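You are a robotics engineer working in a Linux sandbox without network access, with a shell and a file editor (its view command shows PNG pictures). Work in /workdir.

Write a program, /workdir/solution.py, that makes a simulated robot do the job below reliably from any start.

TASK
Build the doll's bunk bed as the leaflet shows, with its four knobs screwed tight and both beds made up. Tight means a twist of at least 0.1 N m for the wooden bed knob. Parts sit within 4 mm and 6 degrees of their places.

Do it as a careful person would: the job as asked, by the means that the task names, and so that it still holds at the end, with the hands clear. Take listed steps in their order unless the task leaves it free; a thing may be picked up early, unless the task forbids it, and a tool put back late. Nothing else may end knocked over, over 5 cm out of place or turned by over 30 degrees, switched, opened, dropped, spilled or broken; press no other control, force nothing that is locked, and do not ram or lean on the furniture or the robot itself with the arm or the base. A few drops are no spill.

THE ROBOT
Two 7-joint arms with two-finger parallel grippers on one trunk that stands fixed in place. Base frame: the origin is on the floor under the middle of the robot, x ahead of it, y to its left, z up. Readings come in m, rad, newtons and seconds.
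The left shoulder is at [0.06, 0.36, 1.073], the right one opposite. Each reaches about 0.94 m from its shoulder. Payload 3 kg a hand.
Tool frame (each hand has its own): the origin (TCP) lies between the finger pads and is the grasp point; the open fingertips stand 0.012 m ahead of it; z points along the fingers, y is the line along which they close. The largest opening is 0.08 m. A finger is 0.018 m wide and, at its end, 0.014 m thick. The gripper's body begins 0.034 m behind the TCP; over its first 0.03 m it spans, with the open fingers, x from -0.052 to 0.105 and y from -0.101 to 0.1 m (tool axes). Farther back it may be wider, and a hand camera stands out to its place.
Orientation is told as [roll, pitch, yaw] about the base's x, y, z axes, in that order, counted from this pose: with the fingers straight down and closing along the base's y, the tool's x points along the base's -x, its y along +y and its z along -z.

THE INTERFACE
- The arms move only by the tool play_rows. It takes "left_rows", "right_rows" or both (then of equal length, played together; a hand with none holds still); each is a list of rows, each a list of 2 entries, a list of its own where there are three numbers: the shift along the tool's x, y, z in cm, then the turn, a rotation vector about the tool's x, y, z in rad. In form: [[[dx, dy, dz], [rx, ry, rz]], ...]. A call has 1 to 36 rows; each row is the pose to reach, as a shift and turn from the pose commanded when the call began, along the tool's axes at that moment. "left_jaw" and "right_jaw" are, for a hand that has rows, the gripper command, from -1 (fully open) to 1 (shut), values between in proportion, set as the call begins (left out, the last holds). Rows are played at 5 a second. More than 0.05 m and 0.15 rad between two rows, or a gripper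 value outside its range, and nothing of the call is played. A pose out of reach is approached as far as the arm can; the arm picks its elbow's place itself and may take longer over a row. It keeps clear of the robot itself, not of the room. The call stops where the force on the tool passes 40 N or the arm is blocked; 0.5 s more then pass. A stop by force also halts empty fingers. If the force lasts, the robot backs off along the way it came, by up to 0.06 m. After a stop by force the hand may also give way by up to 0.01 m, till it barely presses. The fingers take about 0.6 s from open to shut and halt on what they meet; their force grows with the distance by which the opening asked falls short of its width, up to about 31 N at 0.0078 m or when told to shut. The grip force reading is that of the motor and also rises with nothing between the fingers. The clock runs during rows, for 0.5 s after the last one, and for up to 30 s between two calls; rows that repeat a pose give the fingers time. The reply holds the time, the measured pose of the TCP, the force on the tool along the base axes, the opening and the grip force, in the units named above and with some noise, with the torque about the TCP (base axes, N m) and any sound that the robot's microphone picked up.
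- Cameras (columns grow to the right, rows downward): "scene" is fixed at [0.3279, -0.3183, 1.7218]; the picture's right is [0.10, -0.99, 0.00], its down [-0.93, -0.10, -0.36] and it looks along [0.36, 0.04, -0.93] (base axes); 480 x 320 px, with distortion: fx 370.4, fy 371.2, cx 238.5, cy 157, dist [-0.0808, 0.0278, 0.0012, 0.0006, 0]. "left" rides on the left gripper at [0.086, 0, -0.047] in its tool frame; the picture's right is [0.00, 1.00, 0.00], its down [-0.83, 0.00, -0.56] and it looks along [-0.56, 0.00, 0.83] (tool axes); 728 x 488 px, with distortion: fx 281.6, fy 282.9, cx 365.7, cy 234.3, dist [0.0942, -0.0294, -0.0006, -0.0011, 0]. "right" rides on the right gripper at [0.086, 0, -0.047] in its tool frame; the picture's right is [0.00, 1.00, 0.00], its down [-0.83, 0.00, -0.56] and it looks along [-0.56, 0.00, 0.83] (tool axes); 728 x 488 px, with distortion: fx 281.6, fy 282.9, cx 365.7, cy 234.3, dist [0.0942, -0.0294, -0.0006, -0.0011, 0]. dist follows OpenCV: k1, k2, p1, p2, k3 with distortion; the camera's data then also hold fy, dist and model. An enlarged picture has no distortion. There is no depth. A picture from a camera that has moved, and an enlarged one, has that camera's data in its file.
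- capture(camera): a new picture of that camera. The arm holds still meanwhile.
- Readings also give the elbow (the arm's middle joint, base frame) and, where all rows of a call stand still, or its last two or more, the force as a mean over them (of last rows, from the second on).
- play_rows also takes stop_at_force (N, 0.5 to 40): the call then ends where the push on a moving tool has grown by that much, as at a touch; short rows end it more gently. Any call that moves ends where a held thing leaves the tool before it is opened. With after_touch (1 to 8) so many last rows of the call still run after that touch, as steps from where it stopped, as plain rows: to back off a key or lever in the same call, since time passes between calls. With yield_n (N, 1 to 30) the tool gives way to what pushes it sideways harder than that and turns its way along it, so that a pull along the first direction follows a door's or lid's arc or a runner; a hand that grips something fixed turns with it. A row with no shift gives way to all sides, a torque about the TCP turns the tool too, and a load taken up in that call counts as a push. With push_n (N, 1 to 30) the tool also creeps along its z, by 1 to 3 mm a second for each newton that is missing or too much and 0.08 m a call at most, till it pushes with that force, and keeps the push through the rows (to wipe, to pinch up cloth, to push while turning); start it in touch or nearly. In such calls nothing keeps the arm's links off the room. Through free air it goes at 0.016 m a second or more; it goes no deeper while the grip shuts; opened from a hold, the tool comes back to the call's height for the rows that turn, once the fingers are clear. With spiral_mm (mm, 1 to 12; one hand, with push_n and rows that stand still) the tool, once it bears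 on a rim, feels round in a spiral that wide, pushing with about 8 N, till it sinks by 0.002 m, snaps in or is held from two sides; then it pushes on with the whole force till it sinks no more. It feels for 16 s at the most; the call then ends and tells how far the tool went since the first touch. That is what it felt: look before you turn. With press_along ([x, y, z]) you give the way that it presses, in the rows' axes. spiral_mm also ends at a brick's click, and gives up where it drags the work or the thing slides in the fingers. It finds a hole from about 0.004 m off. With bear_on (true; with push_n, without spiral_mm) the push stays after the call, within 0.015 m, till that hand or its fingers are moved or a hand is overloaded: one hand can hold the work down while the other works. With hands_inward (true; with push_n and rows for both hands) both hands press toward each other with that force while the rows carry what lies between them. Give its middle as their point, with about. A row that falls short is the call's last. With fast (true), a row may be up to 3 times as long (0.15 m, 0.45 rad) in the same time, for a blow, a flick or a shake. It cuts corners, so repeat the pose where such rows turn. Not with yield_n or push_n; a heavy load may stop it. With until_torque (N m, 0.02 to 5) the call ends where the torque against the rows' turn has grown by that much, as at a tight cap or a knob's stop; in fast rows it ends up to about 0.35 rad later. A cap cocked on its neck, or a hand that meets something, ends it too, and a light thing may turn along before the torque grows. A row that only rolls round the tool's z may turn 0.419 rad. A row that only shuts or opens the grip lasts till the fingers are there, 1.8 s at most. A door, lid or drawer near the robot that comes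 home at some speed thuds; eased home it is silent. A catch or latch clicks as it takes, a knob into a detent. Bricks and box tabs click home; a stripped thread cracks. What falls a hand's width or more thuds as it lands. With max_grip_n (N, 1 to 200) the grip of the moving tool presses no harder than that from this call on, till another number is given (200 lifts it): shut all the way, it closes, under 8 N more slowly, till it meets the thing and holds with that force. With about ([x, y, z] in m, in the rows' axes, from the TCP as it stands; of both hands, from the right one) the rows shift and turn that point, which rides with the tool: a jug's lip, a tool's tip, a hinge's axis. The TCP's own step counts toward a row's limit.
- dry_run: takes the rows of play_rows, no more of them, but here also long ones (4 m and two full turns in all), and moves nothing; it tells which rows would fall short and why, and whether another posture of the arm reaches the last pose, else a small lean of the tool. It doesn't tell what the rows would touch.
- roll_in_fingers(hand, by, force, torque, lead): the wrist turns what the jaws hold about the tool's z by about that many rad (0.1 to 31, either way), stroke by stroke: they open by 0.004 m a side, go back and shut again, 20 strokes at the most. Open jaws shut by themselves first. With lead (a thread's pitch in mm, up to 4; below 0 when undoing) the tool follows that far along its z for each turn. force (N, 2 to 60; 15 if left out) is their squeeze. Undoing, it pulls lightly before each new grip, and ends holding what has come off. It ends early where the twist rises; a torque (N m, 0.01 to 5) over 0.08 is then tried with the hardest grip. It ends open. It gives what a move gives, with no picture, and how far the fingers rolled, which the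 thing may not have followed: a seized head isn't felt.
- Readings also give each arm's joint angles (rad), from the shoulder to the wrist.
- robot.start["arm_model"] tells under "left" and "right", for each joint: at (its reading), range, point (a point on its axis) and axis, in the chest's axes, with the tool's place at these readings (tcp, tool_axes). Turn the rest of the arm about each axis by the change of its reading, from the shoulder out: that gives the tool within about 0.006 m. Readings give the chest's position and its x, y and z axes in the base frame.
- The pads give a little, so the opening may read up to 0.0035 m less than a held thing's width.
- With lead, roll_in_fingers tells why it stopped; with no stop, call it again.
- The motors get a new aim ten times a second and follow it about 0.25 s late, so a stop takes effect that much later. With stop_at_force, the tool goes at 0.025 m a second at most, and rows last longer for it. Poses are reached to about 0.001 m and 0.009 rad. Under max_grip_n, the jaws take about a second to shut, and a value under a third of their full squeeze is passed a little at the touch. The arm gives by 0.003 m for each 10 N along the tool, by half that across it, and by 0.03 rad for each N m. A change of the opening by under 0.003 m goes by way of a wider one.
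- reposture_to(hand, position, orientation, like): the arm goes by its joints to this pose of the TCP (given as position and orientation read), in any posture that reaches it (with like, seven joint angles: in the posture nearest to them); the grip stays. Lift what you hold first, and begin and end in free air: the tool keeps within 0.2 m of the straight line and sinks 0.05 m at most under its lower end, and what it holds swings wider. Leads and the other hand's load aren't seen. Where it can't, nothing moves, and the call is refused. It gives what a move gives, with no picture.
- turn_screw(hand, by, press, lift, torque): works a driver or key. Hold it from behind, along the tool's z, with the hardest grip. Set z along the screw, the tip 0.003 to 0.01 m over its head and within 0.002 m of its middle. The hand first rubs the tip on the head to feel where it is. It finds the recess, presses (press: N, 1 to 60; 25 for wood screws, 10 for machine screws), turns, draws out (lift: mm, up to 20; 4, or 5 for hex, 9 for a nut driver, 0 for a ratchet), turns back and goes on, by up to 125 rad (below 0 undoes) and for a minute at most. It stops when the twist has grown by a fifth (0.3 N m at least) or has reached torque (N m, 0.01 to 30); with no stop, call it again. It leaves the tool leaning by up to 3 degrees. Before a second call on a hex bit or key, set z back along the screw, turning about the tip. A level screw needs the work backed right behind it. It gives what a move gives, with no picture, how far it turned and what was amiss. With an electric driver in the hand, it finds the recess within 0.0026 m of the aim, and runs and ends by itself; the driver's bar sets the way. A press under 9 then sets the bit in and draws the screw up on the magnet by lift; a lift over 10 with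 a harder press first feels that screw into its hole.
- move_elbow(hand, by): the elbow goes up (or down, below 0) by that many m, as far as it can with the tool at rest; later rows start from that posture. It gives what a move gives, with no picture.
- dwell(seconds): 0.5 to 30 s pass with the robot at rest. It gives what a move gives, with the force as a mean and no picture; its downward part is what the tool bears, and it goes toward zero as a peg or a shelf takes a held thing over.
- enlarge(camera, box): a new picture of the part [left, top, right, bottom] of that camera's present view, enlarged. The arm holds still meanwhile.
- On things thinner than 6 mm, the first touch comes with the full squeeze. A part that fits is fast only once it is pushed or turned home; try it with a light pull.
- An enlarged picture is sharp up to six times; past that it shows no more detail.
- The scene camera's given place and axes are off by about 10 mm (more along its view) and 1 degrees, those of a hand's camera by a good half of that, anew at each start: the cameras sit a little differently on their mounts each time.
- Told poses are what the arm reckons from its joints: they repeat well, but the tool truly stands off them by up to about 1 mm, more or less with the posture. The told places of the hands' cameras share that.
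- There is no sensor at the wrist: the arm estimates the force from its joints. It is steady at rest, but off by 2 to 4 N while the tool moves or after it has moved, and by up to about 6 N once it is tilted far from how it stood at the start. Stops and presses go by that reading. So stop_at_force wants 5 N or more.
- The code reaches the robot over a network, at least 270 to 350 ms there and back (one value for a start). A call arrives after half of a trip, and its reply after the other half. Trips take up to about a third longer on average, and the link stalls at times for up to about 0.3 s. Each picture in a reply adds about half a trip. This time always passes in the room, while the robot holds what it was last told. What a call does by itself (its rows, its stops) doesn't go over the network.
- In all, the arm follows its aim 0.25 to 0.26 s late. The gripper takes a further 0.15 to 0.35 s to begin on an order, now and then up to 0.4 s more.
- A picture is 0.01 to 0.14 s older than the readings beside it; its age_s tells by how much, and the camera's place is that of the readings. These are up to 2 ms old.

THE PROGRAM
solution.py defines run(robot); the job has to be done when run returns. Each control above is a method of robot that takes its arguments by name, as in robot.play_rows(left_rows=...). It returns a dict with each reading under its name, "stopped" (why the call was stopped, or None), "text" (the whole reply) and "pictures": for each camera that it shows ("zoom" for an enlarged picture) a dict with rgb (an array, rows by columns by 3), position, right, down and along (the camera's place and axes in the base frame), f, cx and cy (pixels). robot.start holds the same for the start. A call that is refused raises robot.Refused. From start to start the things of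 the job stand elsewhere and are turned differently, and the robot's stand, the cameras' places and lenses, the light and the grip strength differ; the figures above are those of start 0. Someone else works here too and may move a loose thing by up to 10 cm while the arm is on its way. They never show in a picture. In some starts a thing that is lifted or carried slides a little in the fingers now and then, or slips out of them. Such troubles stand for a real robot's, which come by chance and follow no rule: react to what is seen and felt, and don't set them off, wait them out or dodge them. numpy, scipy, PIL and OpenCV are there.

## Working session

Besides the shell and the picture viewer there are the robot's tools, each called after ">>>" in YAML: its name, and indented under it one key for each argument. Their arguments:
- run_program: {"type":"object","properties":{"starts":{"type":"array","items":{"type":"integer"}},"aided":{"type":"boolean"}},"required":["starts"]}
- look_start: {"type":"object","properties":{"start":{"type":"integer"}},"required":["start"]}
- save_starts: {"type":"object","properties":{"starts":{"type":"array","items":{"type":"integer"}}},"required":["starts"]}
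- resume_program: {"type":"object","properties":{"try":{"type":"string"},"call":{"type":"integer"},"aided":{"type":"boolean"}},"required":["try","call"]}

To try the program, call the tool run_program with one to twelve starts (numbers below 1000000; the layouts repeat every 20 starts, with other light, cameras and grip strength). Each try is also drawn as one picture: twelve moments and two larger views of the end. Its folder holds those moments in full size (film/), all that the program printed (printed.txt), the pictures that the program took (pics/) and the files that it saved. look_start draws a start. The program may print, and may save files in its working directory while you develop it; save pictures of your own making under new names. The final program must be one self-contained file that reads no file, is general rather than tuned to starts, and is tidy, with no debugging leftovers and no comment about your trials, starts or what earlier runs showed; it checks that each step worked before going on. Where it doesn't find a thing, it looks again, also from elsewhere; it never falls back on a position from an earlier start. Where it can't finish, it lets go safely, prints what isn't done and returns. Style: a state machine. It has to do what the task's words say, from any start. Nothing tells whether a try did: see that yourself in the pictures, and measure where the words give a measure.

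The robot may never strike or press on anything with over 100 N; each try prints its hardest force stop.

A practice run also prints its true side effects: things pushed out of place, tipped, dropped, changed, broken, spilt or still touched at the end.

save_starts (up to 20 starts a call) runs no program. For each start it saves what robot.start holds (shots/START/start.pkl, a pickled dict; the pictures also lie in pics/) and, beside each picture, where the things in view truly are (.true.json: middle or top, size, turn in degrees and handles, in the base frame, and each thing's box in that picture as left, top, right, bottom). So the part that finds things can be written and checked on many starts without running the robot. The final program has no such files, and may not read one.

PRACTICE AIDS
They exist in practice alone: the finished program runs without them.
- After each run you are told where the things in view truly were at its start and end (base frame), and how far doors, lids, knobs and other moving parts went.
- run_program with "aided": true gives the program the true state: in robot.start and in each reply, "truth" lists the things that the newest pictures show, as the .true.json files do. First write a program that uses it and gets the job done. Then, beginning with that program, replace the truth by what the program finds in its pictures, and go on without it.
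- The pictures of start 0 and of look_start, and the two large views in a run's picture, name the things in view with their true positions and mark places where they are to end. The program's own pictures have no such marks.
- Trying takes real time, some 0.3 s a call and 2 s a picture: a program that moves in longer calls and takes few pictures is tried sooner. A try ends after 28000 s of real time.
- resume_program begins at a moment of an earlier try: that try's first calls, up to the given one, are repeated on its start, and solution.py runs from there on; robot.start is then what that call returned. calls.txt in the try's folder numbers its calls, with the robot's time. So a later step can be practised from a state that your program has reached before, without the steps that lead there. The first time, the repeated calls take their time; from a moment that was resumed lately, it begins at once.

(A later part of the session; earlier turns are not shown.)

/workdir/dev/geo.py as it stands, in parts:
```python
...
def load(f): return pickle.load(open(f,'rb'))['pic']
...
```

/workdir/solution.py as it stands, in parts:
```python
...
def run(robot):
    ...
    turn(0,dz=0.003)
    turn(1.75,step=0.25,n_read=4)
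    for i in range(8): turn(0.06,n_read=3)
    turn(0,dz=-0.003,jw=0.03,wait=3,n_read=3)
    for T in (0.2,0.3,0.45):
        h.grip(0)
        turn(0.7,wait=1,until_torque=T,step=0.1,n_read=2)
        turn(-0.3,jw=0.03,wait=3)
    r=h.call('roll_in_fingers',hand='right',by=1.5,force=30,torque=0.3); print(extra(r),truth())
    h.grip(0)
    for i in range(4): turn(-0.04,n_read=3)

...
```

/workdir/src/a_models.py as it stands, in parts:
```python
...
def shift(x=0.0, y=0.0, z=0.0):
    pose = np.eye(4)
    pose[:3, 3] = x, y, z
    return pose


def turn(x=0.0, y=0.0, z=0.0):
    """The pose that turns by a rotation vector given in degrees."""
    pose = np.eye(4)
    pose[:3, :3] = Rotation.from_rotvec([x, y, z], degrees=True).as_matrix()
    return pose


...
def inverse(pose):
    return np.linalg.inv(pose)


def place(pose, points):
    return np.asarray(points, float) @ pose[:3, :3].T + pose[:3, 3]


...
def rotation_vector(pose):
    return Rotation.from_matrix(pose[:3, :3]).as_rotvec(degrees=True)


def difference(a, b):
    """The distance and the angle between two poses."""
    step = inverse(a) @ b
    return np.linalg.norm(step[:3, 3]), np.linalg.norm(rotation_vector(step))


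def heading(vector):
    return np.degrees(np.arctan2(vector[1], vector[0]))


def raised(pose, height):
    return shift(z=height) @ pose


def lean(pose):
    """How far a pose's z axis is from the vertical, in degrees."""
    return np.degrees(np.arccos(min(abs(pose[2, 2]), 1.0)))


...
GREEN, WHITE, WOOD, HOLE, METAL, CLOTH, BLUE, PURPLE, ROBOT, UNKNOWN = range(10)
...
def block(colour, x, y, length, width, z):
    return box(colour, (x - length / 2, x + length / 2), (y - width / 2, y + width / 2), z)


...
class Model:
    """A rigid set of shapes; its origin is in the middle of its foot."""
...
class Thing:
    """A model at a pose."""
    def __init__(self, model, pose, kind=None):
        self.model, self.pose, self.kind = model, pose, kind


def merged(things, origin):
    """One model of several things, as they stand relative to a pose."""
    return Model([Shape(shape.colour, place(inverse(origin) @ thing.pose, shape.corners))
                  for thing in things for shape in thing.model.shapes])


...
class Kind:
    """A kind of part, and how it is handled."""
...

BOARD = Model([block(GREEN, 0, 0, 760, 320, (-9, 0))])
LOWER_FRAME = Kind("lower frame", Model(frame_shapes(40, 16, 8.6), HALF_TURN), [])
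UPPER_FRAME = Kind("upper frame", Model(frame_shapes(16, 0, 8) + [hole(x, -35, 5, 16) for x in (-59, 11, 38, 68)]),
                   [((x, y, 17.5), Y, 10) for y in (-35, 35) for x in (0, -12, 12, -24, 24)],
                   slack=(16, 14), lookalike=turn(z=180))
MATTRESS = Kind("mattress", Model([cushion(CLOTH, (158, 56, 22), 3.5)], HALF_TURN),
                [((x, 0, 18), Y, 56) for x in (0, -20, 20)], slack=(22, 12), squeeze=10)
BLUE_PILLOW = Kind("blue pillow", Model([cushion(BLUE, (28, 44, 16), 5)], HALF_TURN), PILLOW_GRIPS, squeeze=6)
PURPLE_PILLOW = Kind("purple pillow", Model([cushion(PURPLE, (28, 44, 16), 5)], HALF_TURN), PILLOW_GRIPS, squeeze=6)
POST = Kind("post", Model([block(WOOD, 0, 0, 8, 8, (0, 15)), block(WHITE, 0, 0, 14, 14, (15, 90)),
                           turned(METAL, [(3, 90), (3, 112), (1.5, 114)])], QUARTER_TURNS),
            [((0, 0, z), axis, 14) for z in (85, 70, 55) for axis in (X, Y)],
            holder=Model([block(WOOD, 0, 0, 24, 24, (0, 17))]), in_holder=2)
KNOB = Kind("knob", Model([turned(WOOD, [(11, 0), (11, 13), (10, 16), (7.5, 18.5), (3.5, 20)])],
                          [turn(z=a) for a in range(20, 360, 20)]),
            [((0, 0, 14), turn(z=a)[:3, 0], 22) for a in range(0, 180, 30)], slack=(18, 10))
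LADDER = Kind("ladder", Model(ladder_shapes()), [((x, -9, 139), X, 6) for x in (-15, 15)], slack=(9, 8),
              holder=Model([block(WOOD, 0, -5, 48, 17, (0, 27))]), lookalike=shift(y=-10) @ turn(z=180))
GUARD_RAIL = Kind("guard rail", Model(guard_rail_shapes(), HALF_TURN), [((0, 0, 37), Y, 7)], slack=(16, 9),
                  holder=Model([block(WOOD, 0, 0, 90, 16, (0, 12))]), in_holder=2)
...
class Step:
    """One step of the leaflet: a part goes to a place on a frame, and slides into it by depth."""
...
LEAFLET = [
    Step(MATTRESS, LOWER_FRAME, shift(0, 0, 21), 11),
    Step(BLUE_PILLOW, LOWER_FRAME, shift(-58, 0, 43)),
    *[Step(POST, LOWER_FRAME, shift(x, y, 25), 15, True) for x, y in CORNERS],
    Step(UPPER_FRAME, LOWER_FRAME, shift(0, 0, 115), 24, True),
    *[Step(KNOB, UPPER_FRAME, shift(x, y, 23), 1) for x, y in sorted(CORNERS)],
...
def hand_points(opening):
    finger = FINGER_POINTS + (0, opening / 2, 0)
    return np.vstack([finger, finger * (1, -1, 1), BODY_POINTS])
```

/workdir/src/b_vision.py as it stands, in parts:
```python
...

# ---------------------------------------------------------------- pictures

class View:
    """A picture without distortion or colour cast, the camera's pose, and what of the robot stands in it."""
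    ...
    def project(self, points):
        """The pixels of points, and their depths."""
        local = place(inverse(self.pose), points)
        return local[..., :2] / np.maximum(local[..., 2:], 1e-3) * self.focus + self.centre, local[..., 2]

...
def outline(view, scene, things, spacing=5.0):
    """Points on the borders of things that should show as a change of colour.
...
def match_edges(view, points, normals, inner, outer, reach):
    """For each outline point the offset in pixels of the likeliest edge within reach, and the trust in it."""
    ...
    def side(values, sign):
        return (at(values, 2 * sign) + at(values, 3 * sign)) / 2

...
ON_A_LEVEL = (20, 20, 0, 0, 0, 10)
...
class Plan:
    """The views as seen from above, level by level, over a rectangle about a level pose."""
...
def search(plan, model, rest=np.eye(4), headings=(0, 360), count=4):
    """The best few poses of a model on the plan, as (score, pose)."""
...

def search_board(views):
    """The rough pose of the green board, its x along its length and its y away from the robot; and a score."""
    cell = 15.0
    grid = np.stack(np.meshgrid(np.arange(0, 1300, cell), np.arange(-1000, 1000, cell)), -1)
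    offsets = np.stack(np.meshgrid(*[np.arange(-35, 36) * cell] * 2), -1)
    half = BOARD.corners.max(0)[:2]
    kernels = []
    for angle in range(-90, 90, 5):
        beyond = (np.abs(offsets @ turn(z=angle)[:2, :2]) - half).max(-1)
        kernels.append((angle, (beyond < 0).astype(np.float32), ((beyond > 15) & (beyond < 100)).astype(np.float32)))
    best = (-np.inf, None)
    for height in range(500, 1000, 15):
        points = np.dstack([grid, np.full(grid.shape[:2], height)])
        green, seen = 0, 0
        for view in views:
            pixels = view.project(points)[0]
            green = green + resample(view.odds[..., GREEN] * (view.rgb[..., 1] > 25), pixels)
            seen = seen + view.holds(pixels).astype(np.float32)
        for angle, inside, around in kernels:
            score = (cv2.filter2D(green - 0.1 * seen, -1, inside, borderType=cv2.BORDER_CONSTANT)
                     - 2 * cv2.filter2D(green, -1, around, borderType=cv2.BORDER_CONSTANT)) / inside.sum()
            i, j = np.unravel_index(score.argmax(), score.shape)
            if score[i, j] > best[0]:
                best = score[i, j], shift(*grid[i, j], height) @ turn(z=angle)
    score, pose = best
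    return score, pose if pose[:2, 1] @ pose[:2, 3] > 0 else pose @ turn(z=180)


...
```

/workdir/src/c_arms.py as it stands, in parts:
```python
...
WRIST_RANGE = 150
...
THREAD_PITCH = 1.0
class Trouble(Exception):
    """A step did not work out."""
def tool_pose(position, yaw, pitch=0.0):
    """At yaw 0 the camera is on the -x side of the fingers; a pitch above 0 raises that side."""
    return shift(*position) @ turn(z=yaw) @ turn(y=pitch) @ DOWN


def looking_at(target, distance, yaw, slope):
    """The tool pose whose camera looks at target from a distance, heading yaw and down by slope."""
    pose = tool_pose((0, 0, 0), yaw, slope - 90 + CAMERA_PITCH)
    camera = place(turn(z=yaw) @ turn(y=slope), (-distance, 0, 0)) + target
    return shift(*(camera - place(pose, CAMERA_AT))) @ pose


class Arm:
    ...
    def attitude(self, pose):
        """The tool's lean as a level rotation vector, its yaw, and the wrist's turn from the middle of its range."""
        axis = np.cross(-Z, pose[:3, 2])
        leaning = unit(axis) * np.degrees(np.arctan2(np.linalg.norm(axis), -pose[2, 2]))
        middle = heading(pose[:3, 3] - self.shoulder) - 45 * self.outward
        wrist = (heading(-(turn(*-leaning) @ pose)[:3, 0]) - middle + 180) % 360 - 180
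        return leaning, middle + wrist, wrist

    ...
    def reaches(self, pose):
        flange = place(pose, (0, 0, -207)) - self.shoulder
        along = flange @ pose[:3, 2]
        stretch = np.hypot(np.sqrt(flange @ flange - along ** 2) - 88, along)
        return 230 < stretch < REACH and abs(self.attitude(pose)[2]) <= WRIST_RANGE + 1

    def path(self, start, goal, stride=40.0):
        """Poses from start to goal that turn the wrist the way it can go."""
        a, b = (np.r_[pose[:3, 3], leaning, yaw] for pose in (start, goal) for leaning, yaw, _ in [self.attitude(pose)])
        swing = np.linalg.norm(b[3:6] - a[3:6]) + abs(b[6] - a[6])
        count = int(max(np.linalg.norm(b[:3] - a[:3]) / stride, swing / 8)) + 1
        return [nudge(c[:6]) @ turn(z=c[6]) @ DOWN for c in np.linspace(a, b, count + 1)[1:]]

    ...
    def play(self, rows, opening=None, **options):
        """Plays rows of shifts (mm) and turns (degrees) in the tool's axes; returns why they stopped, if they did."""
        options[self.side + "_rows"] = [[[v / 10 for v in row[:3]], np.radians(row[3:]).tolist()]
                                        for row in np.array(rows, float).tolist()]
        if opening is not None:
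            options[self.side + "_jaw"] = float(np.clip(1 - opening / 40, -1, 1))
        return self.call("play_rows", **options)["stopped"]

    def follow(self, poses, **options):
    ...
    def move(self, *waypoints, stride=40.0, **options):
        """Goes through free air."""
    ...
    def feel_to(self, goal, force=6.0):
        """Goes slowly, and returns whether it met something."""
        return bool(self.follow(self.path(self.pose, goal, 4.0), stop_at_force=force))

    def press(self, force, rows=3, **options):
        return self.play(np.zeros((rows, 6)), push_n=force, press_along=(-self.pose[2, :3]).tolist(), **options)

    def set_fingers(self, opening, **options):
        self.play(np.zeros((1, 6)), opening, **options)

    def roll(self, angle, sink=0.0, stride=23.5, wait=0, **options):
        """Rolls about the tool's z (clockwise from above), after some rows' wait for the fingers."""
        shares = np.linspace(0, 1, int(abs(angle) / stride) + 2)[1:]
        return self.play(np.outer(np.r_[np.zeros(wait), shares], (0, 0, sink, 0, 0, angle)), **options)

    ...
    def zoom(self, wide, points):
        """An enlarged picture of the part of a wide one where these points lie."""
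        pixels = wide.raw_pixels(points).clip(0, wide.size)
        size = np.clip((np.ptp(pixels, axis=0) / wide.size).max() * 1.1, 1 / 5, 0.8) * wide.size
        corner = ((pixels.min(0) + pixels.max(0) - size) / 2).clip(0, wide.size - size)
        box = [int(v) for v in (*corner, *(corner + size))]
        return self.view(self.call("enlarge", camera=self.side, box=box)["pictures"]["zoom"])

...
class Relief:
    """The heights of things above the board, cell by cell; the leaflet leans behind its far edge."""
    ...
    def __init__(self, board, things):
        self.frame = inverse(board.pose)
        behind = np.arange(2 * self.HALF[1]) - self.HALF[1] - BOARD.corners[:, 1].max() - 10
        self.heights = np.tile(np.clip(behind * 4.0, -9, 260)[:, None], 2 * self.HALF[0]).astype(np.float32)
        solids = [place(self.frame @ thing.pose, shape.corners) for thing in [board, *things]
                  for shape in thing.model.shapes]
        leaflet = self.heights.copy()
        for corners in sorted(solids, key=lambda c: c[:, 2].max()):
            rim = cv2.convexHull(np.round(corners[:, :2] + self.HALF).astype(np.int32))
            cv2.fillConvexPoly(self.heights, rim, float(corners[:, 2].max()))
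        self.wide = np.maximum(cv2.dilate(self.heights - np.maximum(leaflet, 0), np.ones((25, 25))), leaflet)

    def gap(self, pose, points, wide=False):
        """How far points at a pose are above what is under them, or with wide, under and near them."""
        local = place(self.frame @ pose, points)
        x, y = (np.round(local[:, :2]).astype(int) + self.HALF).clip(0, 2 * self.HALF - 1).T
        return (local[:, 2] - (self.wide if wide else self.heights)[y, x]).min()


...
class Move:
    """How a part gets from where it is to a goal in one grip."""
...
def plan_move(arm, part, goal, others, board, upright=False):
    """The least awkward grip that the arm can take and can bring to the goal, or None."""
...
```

```bash
cd /workdir; python - <<'E'
p='src/a_models.py'; s=open(p).read()
s=s.replace('BOARD = Model([block(GREEN, 0, 0, 760, 320, (-9, 0))])','BOARD = Kind("board", Model([block(GREEN, 0, 0, 760, 320, (-9, 0))]), [])\nBOARD_HALF = BOARD.model.corners.max(0)[:2]')
s=s.replace('''        self.model, self.pose, self.kind = model, pose, kind
''','''        self.model, self.pose, self.kind = model, pose, kind
        self.holder = None

    @property
    def corners(self):
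        return place(self.pose, self.model.corners)
''')
open(p,'w').write(s)
p='src/b_vision.py'; s=open(p).read()
s=s.replace("    half = BOARD.corners.max(0)[:2]\n","").replace("[:2, :2]) - half).max(-1)","[:2, :2]) - BOARD_HALF).max(-1)")
s=s.replace('''def search_board(views):''','''def best_match(views, scene, model, plan, rest=np.eye(4), headings=(0, 360), freedom=ON_A_LEVEL):
    """The pose on the plan at which both colours and edges fit a model best, as (quality, support, pose)."""
    matches = []
    for score, pose in search(plan, model, rest, headings):
        thing = Thing(model, pose)
        support = fit(views, scene, [thing], freedom, reach=4)
        matches.append((score * support, support, thing.pose))
    return max(matches, key=lambda match: match[0])


def search_board(views):''')
open(p,'w').write(s)
p='src/c_arms.py'; s=open(p).read()
s=s.replace("BOARD.corners[:, 1].max()","BOARD_HALF[1]")
open(p,'w').write(s)
E
cat > src/d_job.py <<'E'


# ---------------------------------------------------------------- the job

STROKE = 2 * WRIST_RANGE
STROKE_SINK = THREAD_PITCH * STROKE / 360
FREE_STROKES = 5
KNOB_OPENING = 32
KNOB_SEAT = 16
TIGHT = 0.22
MOST_TRIES = 7


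class Job:
    """The state machine: each state is a method that does one thing and returns the next state."""

    def __init__(self, robot):
        readings = dict(robot.start)
        self.left, self.right = Arm(robot, "left", readings), Arm(robot, "right", readings)
        self.first_pictures = list(robot.start["pictures"].values())
        self.board = None
        self.holders, self.loose, self.built = [], [], []
        self.steps = list(LEAFLET)
        self.slack_knobs = []
        self.part = None        # the part of the present step
        self.move = None        # the plan for it
        self.grip = None        # its pose in the tool frame while it is held
        self.tries = 0

    def run(self):
        state = self.find_board
        while state:
            try:
                state = state()
            except Trouble as trouble:
                print(f"{state.__name__}: {trouble}")
                self.tries += 1
                state = None if state == self.give_up else self.recover if self.tries < MOST_TRIES else self.give_up

    # -- what is known

    @property
    def standing(self):
        """Everything on the board."""
        return self.holders + self.built + self.loose

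    @property
    def scene(self):
        return [self.board, *self.standing] + ([self.part] if self.grip is not None else [])

    @property
    def step(self):
        return self.steps[0]

    def base(self, kind):
        return next(thing for thing in [self.board, *self.built] if thing.kind is kind)

    @property
    def goal(self):
        return self.base(self.step.base).pose @ self.step.place

    def along_board(self, pose):
        """Of a pose and its half turn, the one whose front is the board's front."""
        return pose if pose[:3, 0] @ self.board.pose[:3, 0] > 0 else pose @ turn(z=180)

    # -- moving about

    def travel(self, arm, goal, gap=15, opening=None):
        """Goes up, across and down to the goal, or to as near above it as leaves a gap to everything."""
        points = hand_points(max(arm.opening, opening or 0))
        if self.grip is not None and arm is self.right:
            points = np.vstack([points, place(self.grip, self.part.model.points)])
        relief, start = Relief(self.board, self.standing), arm.pose
        end = raised(goal, max(0, gap - relief.gap(goal, points, wide=True)))
        height = max(pose[2, 3] + 15 - relief.gap(pose, points, wide=True) for pose in [start, *arm.path(start, end, 15)])
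        arm.move(*(raised(pose, max(0, height - pose[2, 3])) for pose in (start, end)), end, opening=opening)

    def rise(self, arm, gap=25):
        self.travel(arm, arm.pose, gap)

    def park(self, arm):
        home = tool_pose(arm.shoulder + (290, 90 * arm.outward, 30), 0)
        arm.move(raised(arm.pose, max(0, home[2, 3] - 40 - arm.pose[2, 3])), home)

    def look_from(self, target, distance, yaw, slope):
        """A picture of a point of the board, with the heading counted from the board's length."""
        pose = self.board.pose
        self.travel(self.right, looking_at(place(pose, target), distance, heading(pose[:3, 0]) + yaw, slope))
        return self.look()

    def look(self):
        if self.grip is not None:
            self.part.pose = self.right.pose @ self.grip
        return self.right.look()

    def overview(self):
        places = sorted((-230, 0, 190), key=lambda x: np.linalg.norm(place(self.board.pose, (x, 0, 0))
                                                                     - self.right.pose[:3, 3]))
        return [self.look_from((x, 40, 0), 390, 90, 72) for x in sorted(places, reverse=bool(places[0] > 0))]

    # -- keeping track of things

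    def follow_bed(self, views, frame, about):
        """Fits one frame of the bed, most exactly near a point, and moves the rest of the bed with it."""
        before = frame.pose
        support = fit(views, self.scene, [frame], (4, 4, 1, 0, 0, 2), pivot=shift(*about))
        change, frame.pose = frame.pose @ inverse(before), before
        if support > 0.45:
            self.move_bed(change)
        return support

    def move_bed(self, change):
        for thing in self.built:
            thing.pose = change @ thing.pose

    def find_bed(self, views):
        frame = self.built[0]
        rest = [thing for thing in self.scene if thing not in self.built]
        model = merged(self.built, frame.pose)
        plan = Plan(views, self.board.pose, BOARD_HALF - 40, [self.part] if self.grip is not None else [])
        facing = heading((inverse(self.board.pose) @ frame.pose)[:3, 0])
        _, support, pose = best_match(views, rest, model, plan, headings=(facing - 90, facing + 90))
        if support < 0.5:
            raise Trouble("the bed is not to be seen")
        self.move_bed(pose @ inverse(frame.pose))

    def follow_part(self, views, part):
        """Fits a loose part about where it was, whichever way round it is."""
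        with_holder = [part, part.holder] if part.holder else [part]
        support = fit(views, self.scene, with_holder, (5, 5, 0, 0, 0, 5), reach=4)
        if part.kind.lookalike is not None:
            others = [thing for thing in self.scene if thing is not part]
            rivals = [Thing(part.model, pose) for pose in (part.pose, part.pose @ part.kind.lookalike)]
            same, turned_round = (fit(views, others, [rival], (1, 1, 0, 0, 0, 1), reach=1.5) for rival in rivals)
            if turned_round > same + 0.015:
                part.pose = rivals[1].pose
                support = fit(views, self.scene, with_holder, (3, 3, 0, 0, 0, 3))
        return support

    def find_part(self, views, kind, plan):
        """Adds the best match for a part of this kind to the loose parts; returns whether there was one."""
        headings = (0, 360 / len(kind.model.twins))
        part, quality = Thing(kind.model, np.eye(4), kind), 0
        if kind.holder and sum(h.model is kind.holder for h in self.holders) < sum(s.kind is kind for s in LEAFLET):
            pair = merged([Thing(kind.holder, np.eye(4)), Thing(kind.model, shift(z=kind.in_holder))], np.eye(4))
            quality, _, pose = best_match(views, self.scene, pair, plan, headings=headings)
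            part.pose, part.holder = raised(pose, kind.in_holder), Thing(kind.holder, pose)
        for rest in [np.eye(4), *kind.other_rests]:
            if quality < (0.35 if part.holder else 0.6):
                better, _, pose = best_match(views, self.scene, kind.model, plan, rest,
                                             headings if rest[2, 2] == 1 else (0, 360))
                if better > quality:
                    quality, part.pose, part.holder = better, pose, None
        if quality < 0.33:
            return False
        self.loose.append(part)
        self.holders += [part.holder] if part.holder else []
        self.follow_part(views, part)
        return True

    def missing(self, kind):
        wanted = sum(step.kind is kind and step.base is not BOARD for step in self.steps)
        return wanted - sum(thing.kind is kind for thing in self.scene if thing not in self.built)

    def take_stock(self, views):
        """Checks the bed and each loose part in views of the whole board, and seeks those that are not in place."""
        if self.follow_bed(views, self.built[0], self.built[0].pose[:3, 3]) < 0.65:
            self.find_bed(views)
        for part in list(self.loose):
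            if self.follow_part(views, part) < (0.5 if part.holder else 0.7):
                self.loose.remove(part)
        for kind in (UPPER_FRAME, MATTRESS, BLUE_PILLOW, PURPLE_PILLOW, GUARD_RAIL, POST, LADDER, KNOB):
            while self.missing(kind) > 0:
                if not self.find_part(views, kind, Plan(views, self.board.pose, BOARD_HALF, self.scene[1:])):
                    break

    def follow_held(self, views):
        """Fits the held part in the fingers: they keep it from shifting or turning across the pads."""
        tool = self.right.pose
        pivot = shift(*place(self.part.pose, self.move.point)) @ shift(*-tool[:3, 3]) @ tool
        support = fit(views, self.scene, [self.part], (1, 0.6, 1, 0.3, 1, 0.5), reach=2, pivot=pivot)
        self.grip = inverse(tool) @ self.part.pose
        return support

    def still_held(self):
        if self.right.opening < self.move.width - 3.5:
            self.grip = None
            raise Trouble(f"the {self.part.kind.name} slipped out of the fingers")

    # -- states: getting to know the board

    def find_board(self):
        self.park(self.left)
        views = [View(picture) for picture in self.first_pictures]
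        for yaw in (None, -30, 30, 0):
            if yaw is not None:
                self.right.move(tool_pose(self.right.shoulder + (380, 100, 60), yaw, 10))
                views += [self.right.look(), View(self.right.call("capture", camera="scene")["pictures"]["scene"])]
            score, pose = search_board(views)
            if score > 0.6:
                self.board = Thing(BOARD.model, pose, BOARD)
                return self.calibrate_camera
        raise Trouble("the green board is not to be seen")

    def calibrate_camera(self):
        """Finds how the camera sits on the hand, from the lower frame as seen from several sides."""
        views = self.overview()
        for reach in (30, 10):
            fit(views, [], [self.board], (50, 50, 50, 0, 0, 10), reach)
        plan = Plan(views, self.board.pose, BOARD_HALF - 40)
        _, support, pose = best_match(views, [self.board], LOWER_FRAME.model, plan, headings=(-90, 90),
                                      freedom=(20, 20, 5, 0, 0, 10))
        if support < 0.4:
            raise Trouble("the lower frame is not to be seen")
        frame = Thing(LOWER_FRAME.model, pose, LOWER_FRAME)
        middle = place(inverse(self.board.pose) @ pose, (0, 0, 30))
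        close = [self.right.zoom(self.look_from(middle, 245, yaw, slope), frame.corners)
                 for yaw, slope in ((150, 60), (90, 75), (10, 56))]
        sightings = []
        for view in views + close:
            _, support, seen = best_match([view], [self.board], frame.model, Plan([view], pose, (16, 16)),
                                          headings=(-4, 4), freedom=(20, 20, 20, 2, 2, 5))
            if support > 0.65:
                sightings.append((view, seen))
        if len(sightings) < 5:
            raise Trouble("the lower frame does not show clearly")
        correction, frame.pose, error = calibrate(sightings, pose)
        if error > 0.6:
            raise Trouble("the views of the lower frame do not agree")
        self.right.correction = correction
        for view in views:
            view.pose = view.told @ correction
        self.board.pose[2, 3] = frame.pose[2, 3]
        fit(views, [], [self.board], ON_A_LEVEL, 6)
        self.built = [frame]
        self.take_stock(views)
        return self.choose

    def survey(self):
        """Looks over the whole board, and if the next part does not show, from more sides."""
        views = self.overview()
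        self.take_stock(views)
        for target, yaw in (((-150, 60, 0), 20), ((0, 90, 0), 120), ((150, 60, 0), 160)):
            if self.grip is not None or any(part.kind is self.step.kind for part in self.loose):
                return self.choose if self.grip is None else self.carry
            views.append(self.look_from(target, 330, yaw, 80))
            self.take_stock(views)
        if any(part.kind is self.step.kind for part in self.loose):
            return self.choose
        raise Trouble(f"no {self.step.kind.name} is to be seen")

    # -- states: putting a part in its place

    def choose(self):
        if self.slack_knobs and self.step.kind is not KNOB:
            return self.tighten_knobs
        if not self.steps:
            return self.finish
        parts = [part for part in self.loose if part.kind is self.step.kind]
        if not parts:
            return self.survey
        for self.part in sorted(parts, key=lambda part: difference(part.pose, self.built[0].pose)[0]):
            others = [thing for thing in self.standing if thing is not self.part]
            self.move = plan_move(self.right, self.part, self.goal, others, self.board,
                                  upright=self.step.kind is KNOB and self.step.base is not BOARD)
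            if self.move:
                return self.approach
        raise Trouble(f"there is no way to take the {self.step.kind.name}")

    def approach(self):
        """Goes over the part and looks whether it is still there."""
        part, expected = self.part, self.part.pose
        self.travel(self.right, part.pose @ self.move.hold, 28, self.move.width + part.kind.slack[0])
        views = [self.look()]
        if self.follow_part(views, part) < (0.55 if part.holder else 0.7):
            self.loose.remove(part)
            raise Trouble(f"the {part.kind.name} is not where it was")
        distance, angle = difference(expected, part.pose)
        return self.grasp if distance < 6 and angle < 6 else self.choose

    def grasp(self):
        arm, part = self.right, self.part
        pick = part.pose @ self.move.hold
        arm.move(raised(pick, arm.pose[2, 3] - pick[2, 3] - 10))
        if arm.feel_to(pick, 8) and difference(arm.pose, pick)[0] > 3:
            raise Trouble(f"the fingers met something over the {part.kind.name}")
        arm.set_fingers(0, max_grip_n=part.kind.squeeze)
        if abs(arm.opening - self.move.width + 0.7) > 2.5:
            arm.set_fingers(self.move.width + part.kind.slack[0])
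            raise Trouble(f"the fingers missed the {part.kind.name}")
        grip = inverse(arm.pose) @ part.pose
        self.grip = shift(y=-place(grip, self.move.point)[1]) @ grip
        self.loose.remove(part)
        part.holder = None
        arm.move(raised(arm.pose, 30), stride=10)
        return self.carry

    def put_pose(self, height=0.0):
        """The tool's pose that has the held part at its goal, or some height above it."""
        return raised(self.goal @ self.move.twin @ inverse(self.grip), height)

    def carry(self):
        self.still_held()
        over = self.put_pose(self.step.depth + 6)
        if self.step.kind is LADDER and self.step.base is not BOARD:
            over = shift(*-35 * self.goal[:3, 1]) @ over
        self.travel(self.right, over, gap=8)
        return self.align

    def align(self):
        """Brings the part just over its place, by looking at both in the same picture."""
        arm = self.right
        for _ in range(4):
            self.still_held()
            views = [self.look()]
            if self.step.base is not BOARD and self.follow_bed(views, self.base(self.step.base), self.goal[:3, 3]) < 0.4:
                return self.survey
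            self.follow_held(views)
            over = self.put_pose(self.step.depth + 6)
            distance, angle = difference(arm.pose, over)
            if distance < 5 and angle < 3:
                return self.seat
            height = max(arm.pose[2, 3] - over[2, 3], 0)
            arm.move(raised(over, height), stride=15)
            if height > 2 and arm.feel_to(over, 8):
                raise Trouble(f"the {self.part.kind.name} met something over its place")
        raise Trouble(f"the {self.part.kind.name} does not come to rest over its place")

    def seat(self):
        arm, step = self.right, self.step
        firm = step.pegged or step.kind is KNOB
        arm.follow(arm.path(arm.pose, self.put_pose(step.depth + 3), 2.0)
                   + arm.path(self.put_pose(step.depth + 3), self.put_pose(-3 if firm else 0), 4.0), stop_at_force=6)
        if step.pegged and arm.pose[2, 3] > self.put_pose(2.5)[2, 3]:
            arm.press(9, spiral_mm=3)
        self.still_held()
        if arm.pose[2, 3] > self.put_pose(3)[2, 3]:
            raise Trouble(f"the {step.kind.name} does not go in")
        return self.run_down if step.kind is KNOB and step.base is not BOARD else self.release

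    def run_down(self):
        """Screws the knob most of the way down, which takes too little twist to move the bed."""
        arm = self.right
        arm.roll(arm.attitude(arm.pose)[2] + WRIST_RANGE, STROKE_SINK + 1)
        for _ in range(FREE_STROKES - 1):
            arm.roll(-STROKE, wait=3, opening=KNOB_OPENING)
            arm.roll(STROKE, STROKE_SINK, wait=3, opening=0)
        return self.release

    def release(self):
        arm, part = self.right, self.part
        arm.set_fingers(self.move.width + part.kind.slack[1])
        part.pose, self.grip = self.goal @ self.move.twin, None
        if part.kind is KNOB and self.step.base is not BOARD:
            part.pose = raised(part.pose, -FREE_STROKES * STROKE_SINK)
        (self.loose if self.step.base is BOARD else self.built).append(part)
        self.rise(arm)
        return self.check

    def check(self):
        """Looks whether the part sits as it should."""
        part, step = self.part, self.step
        if step.base is BOARD:
            self.steps.pop(0)
            return self.choose
        views = [self.look()]
        self.follow_bed(views, self.base(step.base), part.pose[:3, 3])
        expected = part.pose
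        support = fit(views, self.scene, [part], (1, 1, 2, 1, 1, 3) if step.pegged or part.kind is KNOB else ON_A_LEVEL)
        distance, angle = difference(expected, part.pose)
        if support < 0.45 or distance > 3 or angle > 4:
            self.built.remove(part)
            self.loose.append(part)
            raise Trouble(f"the {part.kind.name} does not sit right")
        if step.pegged or part.kind is KNOB:
            part.pose = expected
        if part.kind is KNOB:
            self.slack_knobs.append((part, step))
        self.steps.pop(0)
        self.tries = 0
        return self.choose

    # -- states: tightening

    def hold_bed(self, arm, end):
        """Presses on the rail at the head end (-1) or the foot end (1), leaning away from the other hand."""
        frame = self.base(UPPER_FRAME)
        touch = frame.pose @ tool_pose((81.6 * end, 0, 29), 90 + 90 * end, -20)
        self.travel(arm, touch, 10, opening=0)
        if not arm.feel_to(raised(touch, -6)) or difference(arm.pose, touch)[0] > 5:
            raise Trouble(f"the {arm.side} hand does not feel the bed")
        arm.press(10, rows=6, bear_on=True)

    def tighten(self, arm, knob, step):
        """Turns a knob till the twist rises, pressing on it so that its post does not turn along."""
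        frame = self.base(UPPER_FRAME)
        seat = place(frame.pose, (*step.place[:2, 3], KNOB_SEAT))
        grip = arm.upright(seat + (0, 0, 15.5), WRIST_RANGE)
        self.travel(arm, grip, 10, KNOB_OPENING + 6)
        if arm is self.right:
            self.follow_bed([self.look()], frame, seat)
            seat = place(frame.pose, (*step.place[:2, 3], KNOB_SEAT))
            grip = arm.upright(seat + (0, 0, 15.5), WRIST_RANGE)
            arm.move(raised(grip, arm.pose[2, 3] - grip[2, 3] - 4))
        if arm.feel_to(grip, 8) and difference(arm.pose, grip)[0] > 3:
            raise Trouble("the fingers met something over a knob")
        for stroke in range(7):
            arm.set_fingers(0, max_grip_n=200)
            if abs(arm.opening - 21.3) > 2.5:
                raise Trouble("the fingers missed a knob")
            arm.roll(-4, stride=2.1)
            arm.play([(0, 0, 3, 0, 0, 0)])
            stopped = arm.roll(STROKE - 5, STROKE_SINK, stride=14, until_torque=TIGHT)
            arm.set_fingers(KNOB_OPENING)
            if stopped or stroke > 3:
                arm.move(arm.upright(grip[:3, 3], arm.attitude(arm.pose)[2]))
                reply = arm.call("roll_in_fingers", hand=arm.side, by=1.5, force=30, torque=TIGHT)
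                if "rose to the torque" in (reply["stopped"] or ""):
                    knob.pose = shift(*seat)
                    return
            arm.roll(arm.attitude(arm.pose)[2] - WRIST_RANGE)
            arm.move(grip)
        raise Trouble("a knob does not get tight")

    def tighten_knobs(self):
        """One hand keeps the bed from turning while the other tightens the two knobs at the far end."""
        for worker, helper, end in ((self.right, self.left, 1), (self.left, self.right, -1)):
            knobs = [(knob, step) for knob, step in self.slack_knobs if step.place[0, 3] * end > 0]
            if knobs:
                self.travel(worker, worker.upright(place(self.base(UPPER_FRAME).pose, (130 * end, 0, 70)), 90))
                self.hold_bed(helper, -end)
            for knob, step in knobs:
                self.tighten(worker, knob, step)
                self.slack_knobs.remove((knob, step))
                self.rise(worker)
            self.rise(helper)
        self.park(self.left)
        self.tries = 0
        return self.choose

    # -- states: trouble, and the end

    def recover(self):
        if not self.built:
            return self.find_board
        if self.grip is not None:
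            self.still_held()
            self.rise(self.right)
            return self.carry
        for arm in (self.left, self.right):
            if arm.opening > 2:
                arm.set_fingers(min(arm.opening + 8, 80))
            self.rise(arm)
        self.park(self.left)
        return self.survey

    def give_up(self):
        print("Not done:", ", ".join([step.kind.name for step in self.steps if step.base is not BOARD]
                                     + ["tightening a knob"] * len(self.slack_knobs)))
        for arm in (self.left, self.right):
            self.park(arm)

    def finish(self):
        self.park(self.right)
        print("The bunk bed is built.")


def run(robot):
    Job(robot).run()
E
cat > src/z_dev.py <<'E'


# ======================================================== development only
import pickle, time, os, sys, traceback
np.set_printoptions(precision=1, suppress=True, linewidth=220)
KINDS={k.name:k for k in (BOARD,LOWER_FRAME,UPPER_FRAME,MATTRESS,BLUE_PILLOW,PURPLE_PILLOW,POST,KNOB,LADDER,GUARD_RAIL)}
BP=shift(647,-222.5,729)@turn(z=-45)
def rel(p,base=None):
    q=inverse(BP if base is None else base)@p; return np.r_[q[:3,3],rotation_vector(q)]
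LOG=open('log.txt','w'); DEV={'n':0,'job':None,'pic':0,'fit':0,'truth':None}
def log(*a): print(*a,file=LOG,flush=True)
def pack(t): 
    if t is None: return None
    name=t.kind.name if t.kind else next(('H',k.name) for k in KINDS.values() if k.holder is t.model)
    return (name,t.pose)
def pstep(s): return LEAFLET.index(s) if s in LEAFLET else (s.kind.name,s.place)
def ustep(s): return LEAFLET[s] if isinstance(s,int) else Step(KINDS[s[0]],BOARD,s[1])
def dump(job,state):
    things=[job.board]+job.standing+([job.part] if job.part and job.part not in job.standing else [])
    ix=lambda t: None if t is None else things.index(t)
    d=dict(state=state,things=[pack(t) for t in things],holder=[ix(t.holder) if t else None for t in things],holders=[ix(t) for t in job.holders],loose=[ix(t) for t in job.loose],built=[ix(t) for t in job.built],
       part=ix(job.part),steps=[pstep(s) for s in job.steps],slack=[(ix(k),pstep(s)) for k,s in job.slack_knobs],grip=job.grip,move=None if job.move is None else dict(job.move.__dict__),
       corr=job.right.correction,gains=job.right.gains,readings={k:v for k,v in job.right.readings.items() if k not in('pictures','truth')},tries=job.tries,n=DEV['n'],extra={k:v for k,v in job.__dict__.items() if isinstance(v,(int,float,bool,str))})
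    return d
def restore(job,d):
    T=[Thing(KINDS[n[1]].holder,p) if isinstance(n,tuple) else Thing(KINDS[n].model,p,KINDS[n]) for n,p in d['things']]
    for t,h in zip(T,d['holder']): t.holder=None if h is None else T[h]
    job.board=T[0]; job.holders,job.loose,job.built=([T[i] for i in d[k]] for k in('holders','loose','built'))
    job.part=None if d['part'] is None else T[d['part']]; job.steps=[ustep(s) for s in d['steps']]; job.slack_knobs=[(T[k],ustep(s)) for k,s in d['slack']]
    job.grip=d['grip']; job.move=None if d['move'] is None else Move(**d['move']); job.right.correction=d['corr']; job.right.gains=d['gains']; job.__dict__.update(d['extra']); DEV['n']=d['n']
_call=Arm.call
def call(self,control,**a):
    DEV['n']+=1
    try: r=_call(self,control,**a)
    except Trouble as e: log('   REFUSED',e); raise
    if 'truth' in r and control in('capture',): DEV['truth']=r['truth']
    if control not in('capture','enlarge'):
        ex=[l[:150] for l in r['text'].split('\n') if not l.startswith(('left_','right_','chest','t:','right joints','left joints','stopped')) and l.strip()]
        rows=a.get(self.side+'_rows',[])
        log(f"   #{DEV['n']} t={r.get('t')} {self.side[0]} {control if control!='play_rows' else len(rows)}",{k:(round(v,2) if isinstance(v,float) else v) for k,v in a.items() if not k.endswith('rows') and k!='press_along'},rel(self.pose)[:3],'wr',round(self.attitude(self.pose)[2]),'q7',r[self.side+'_joint angles'][6],'w',round(self.opening,1),'F',r[self.side+'_ft_force'],'Tz',r[self.side+'_torque'][2],(r['stopped'] or '')[:130],ex or '')
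    return r
Arm.call=call
_view=Arm.view
def view(self,picture):
    v=_view(self,picture); v.n=DEV['n']; v.raw=picture; v.tool=self.pose; v.opening=self.opening
    pickle.dump(dict(pic={**picture,'rgb':cv2.imencode('.png',picture['rgb'])[1]},tool=self.pose,opening=self.opening,truth=DEV['truth']),open(f'v{v.n:03d}.pkl','wb'))
    return v
Arm.view=view
_fit=fit
def fit(views,scene,things,*a,**k):
    p0=things[0].pose; s=_fit(views,scene,things,*a,**k)
    if things[0].kind:
        who=sys._getframe(1).f_code.co_name; t=things[0]; job=DEV['job']
        log(f'      fit {who} {t.kind.name} v{[v.n for v in views]} sup {s:.2f}',rel(t.pose),'moved',rel(t.pose,p0))
        if len(views)<3:
            for v in views:
                im=getattr(v,'drawn',None)
                if im is None: im=v.drawn=np.ascontiguousarray(v.rgb.clip(0,255).astype(np.uint8))
                o=outline(v,scene+[x for x in things if x not in scene],things)
                if len(o[0]):
                    off,tr=match_edges(v,*o,0.4)
                    for p,d,w in zip(v.project(o[0])[0],off,tr):
                        cv2.circle(im,tuple(np.round(p*16).astype(int)),12,(0,255,0) if w>0.2 and abs(d)<1.5 else (255,255,0) if w>0.2 else (255,0,0),-1,cv2.LINE_AA,4)
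                cv2.imwrite(f'v{v.n:03d}.jpg',im[::-1,::-1,::-1])
    return s
_bm=best_match
def best_match(views,scene,model,plan,*a,**k):
    r=_bm(views,scene,model,plan,*a,**k)
    log('      match',next((x.name for x in KINDS.values() if x.model is model),'composite'),round(r[0],2),round(r[1],2),rel(r[2])); return r
_cal=calibrate
def calibrate(*a):
    r=_cal(*a); log('      calibrate',rel(r[0],np.eye(4)),rel(r[1]),round(r[2],2)); return r
RESUME=None; STOP=None
def run(robot):
    start=robot.start
    class R:
        Refused=robot.Refused
        def __getattr__(s,k): return getattr(robot,k)
    r=R(); d=None
    if RESUME and start.get('t',1)>0:
        d=pickle.load(open(RESUME,'rb')); r.start={**d['readings'],**{k:v for k,v in start.items() if k!='pictures'},'pictures':{}}
    job=DEV['job']=Job(r)
    if d: restore(job,d)
    for name in 'find_board calibrate_camera survey choose approach grasp carry align seat run_down release check tighten_knobs recover give_up finish inspect regrip'.split():
        if not hasattr(job,name): continue
        def wrap(f,name):
            def g():
                log(f"== {name} after call {DEV['n']} step {job.steps[0].kind.name if job.steps else None}/{len(job.steps)} cpu {time.process_time():.0f}")
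                if job.built: pickle.dump(dump(job,name),open(f"s{DEV['n']:03d}_{name}.pkl",'wb'))
                if STOP and STOP(job,name): return None
                try: return f()
                except Trouble as e: log('TROUBLE',e); raise
            g.__name__=name; return g
        setattr(job,name,wrap(getattr(job,name),name))
    if d: job.find_board_,job.find_board=job.find_board,getattr(job,d['state'])
    try: job.run()
    except Exception: log(traceback.format_exc()); raise
    print('t',job.right.readings['t'],'calls',DEV['n'],'cpu',round(time.process_time()))
E
cat > build.sh <<'E'
#!/bin/bash
# ./build.sh final | ./build.sh dev 'extra python'
cd /workdir
cat src/[a-y]_*.py > solution.py
if [ "$1" = dev ]; then cat src/z_dev.py >> solution.py; echo "$2" >> solution.py; fi
python -c "import solution"
E
chmod +x build.sh; ./build.sh dev 'STOP=lambda job,name: name=="choose" and len(job.steps)<=12'
cat > dev/p1.py <<'E'
exec(open('/workdir/dev/t.py').read())
st=pickle.load(open('/workdir/shots/0/start.pkl','rb'))
class R: start=st
job=Job(R); job.board=Thing(BOARD.model,BP,BOARD)
def T(k,u,v,z=0): return Thing(k.model,BP@shift(u,v,z),k)
job.built=[T(LOWER_FRAME,0,30)]
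job.loose=[T(UPPER_FRAME,260,95),T(MATTRESS,225,-15),T(MATTRESS,225,-110),T(BLUE_PILLOW,352,-15),T(PURPLE_PILLOW,352,-110),T(GUARD_RAIL,-175,-80,2),T(LADDER,-310,-85)]+[T(POST,u,115,2) for u in(-340,-280,-220,-160)]+[T(KNOB,u,45) for u in(-340,-280,-220,-160)]
job.holders=[Thing(t.kind.holder,raised(t.pose,-t.kind.in_holder)) for t in job.loose if t.kind.holder]
def desc(p):
    l,y,w=job.right.attitude(p); return rel(p)[:3].round(0),'yaw',round(y+45),'lean',round(lean(p)),'wr',round(w)
while job.steps:
    t=time.time()
    try: job.choose()
    except Trouble as e: print(e); job.steps.pop(0); continue
    print(job.step.kind.name,*desc(job.part.pose@job.move.hold),'->',*desc(job.goal@job.move.twin@job.move.hold),round(time.time()-t,1))
    job.part.pose=job.goal@job.move.twin; job.loose.remove(job.part); job.built.append(job.part); job.steps.pop(0)
for x in (-230,0,190): 
    p=looking_at(place(BP,(x,40,0)),390,45,72); print(*desc(p),job.right.reaches(p))
for y,s in ((150, 60), (90, 75), (10, 56)):
    p=looking_at(place(BP,(0,30,30)),245,y-45,s); print(*desc(p),job.right.reaches(p))
E
python dev/p1.py
```

```text
mattress [225. -15.  23.] yaw 180 lean 0 wr 93 -> [ 0. 30. 44.] yaw 180 lean 0 wr 75 0.1
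blue pillow [352. -15.  15.] yaw 180 lean 24 wr 98 -> [-58.  30.  58.] yaw 180 lean 24 wr 71 0.1
post [-160.  115.   87.] yaw 90 lean 0 wr -31 -> [ 89.  68. 110.] yaw 90 lean 0 wr -10 0.3
post [-220.  115.   87.] yaw 90 lean 0 wr -36 -> [-89.  68. 110.] yaw 90 lean 0 wr -23 0.3
post [-280.  115.   87.] yaw 90 lean 0 wr -42 -> [ 89.  -8. 110.] yaw 90 lean 0 wr -6 0.4
post [-340.  115.   87.] yaw 90 lean 0 wr -47 -> [-89.  -8. 110.] yaw 90 lean 0 wr -21 0.4
upper frame [236.  60.  18.] yaw 180 lean 6 wr 89 -> [-24.  -5. 132.] yaw 180 lean 6 wr 75 0.1
knob [-220.   45.   14.] yaw 180 lean 0 wr 55 -> [-89.  -8. 152.] yaw 260 lean 0 wr 149 1.5
knob [-280.   45.   14.] yaw 180 lean 0 wr 49 -> [-89.  68. 152.] yaw 260 lean 0 wr 147 1.3
knob [-340.   45.   14.] yaw 180 lean 0 wr 43 -> [ 89.  -8. 152.] yaw 240 lean 0 wr 144 1.6
there is no way to take the knob
mattress [ 225. -110.   23.] yaw 180 lean 0 wr 98 -> [ -0.  30. 143.] yaw 180 lean 0 wr 75 0.2
purple pillow [ 352. -110.   15.] yaw 90 lean 0 wr 14 -> [-58.  30. 157.] yaw 90 lean 0 wr -19 0.1
ladder [-325.  -94.  143.] yaw 90 lean 0 wr -46 -> [ 38. -19. 143.] yaw 90 lean 0 wr -9 0.1
guard rail [-175.  -80.   39.] yaw 180 lean 0 wr 63 -> [-24.  -5. 158.] yaw 180 lean 0 wr 75 0.1
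[-230.  -11.  302.] yaw 90 lean 16 wr -35 True
[  0. -11. 302.] yaw 90 lean 16 wr -13 True
[190. -11. 302.] yaw 90 lean 16 wr 0 True
[ 35.  10. 189.] yaw 150 lean 4 wr 49 True
[  0.  32. 194.] yaw 90 lean 19 wr -15 True
[-50.  21. 186.] yaw 10 lean 0 wr -98 True
```

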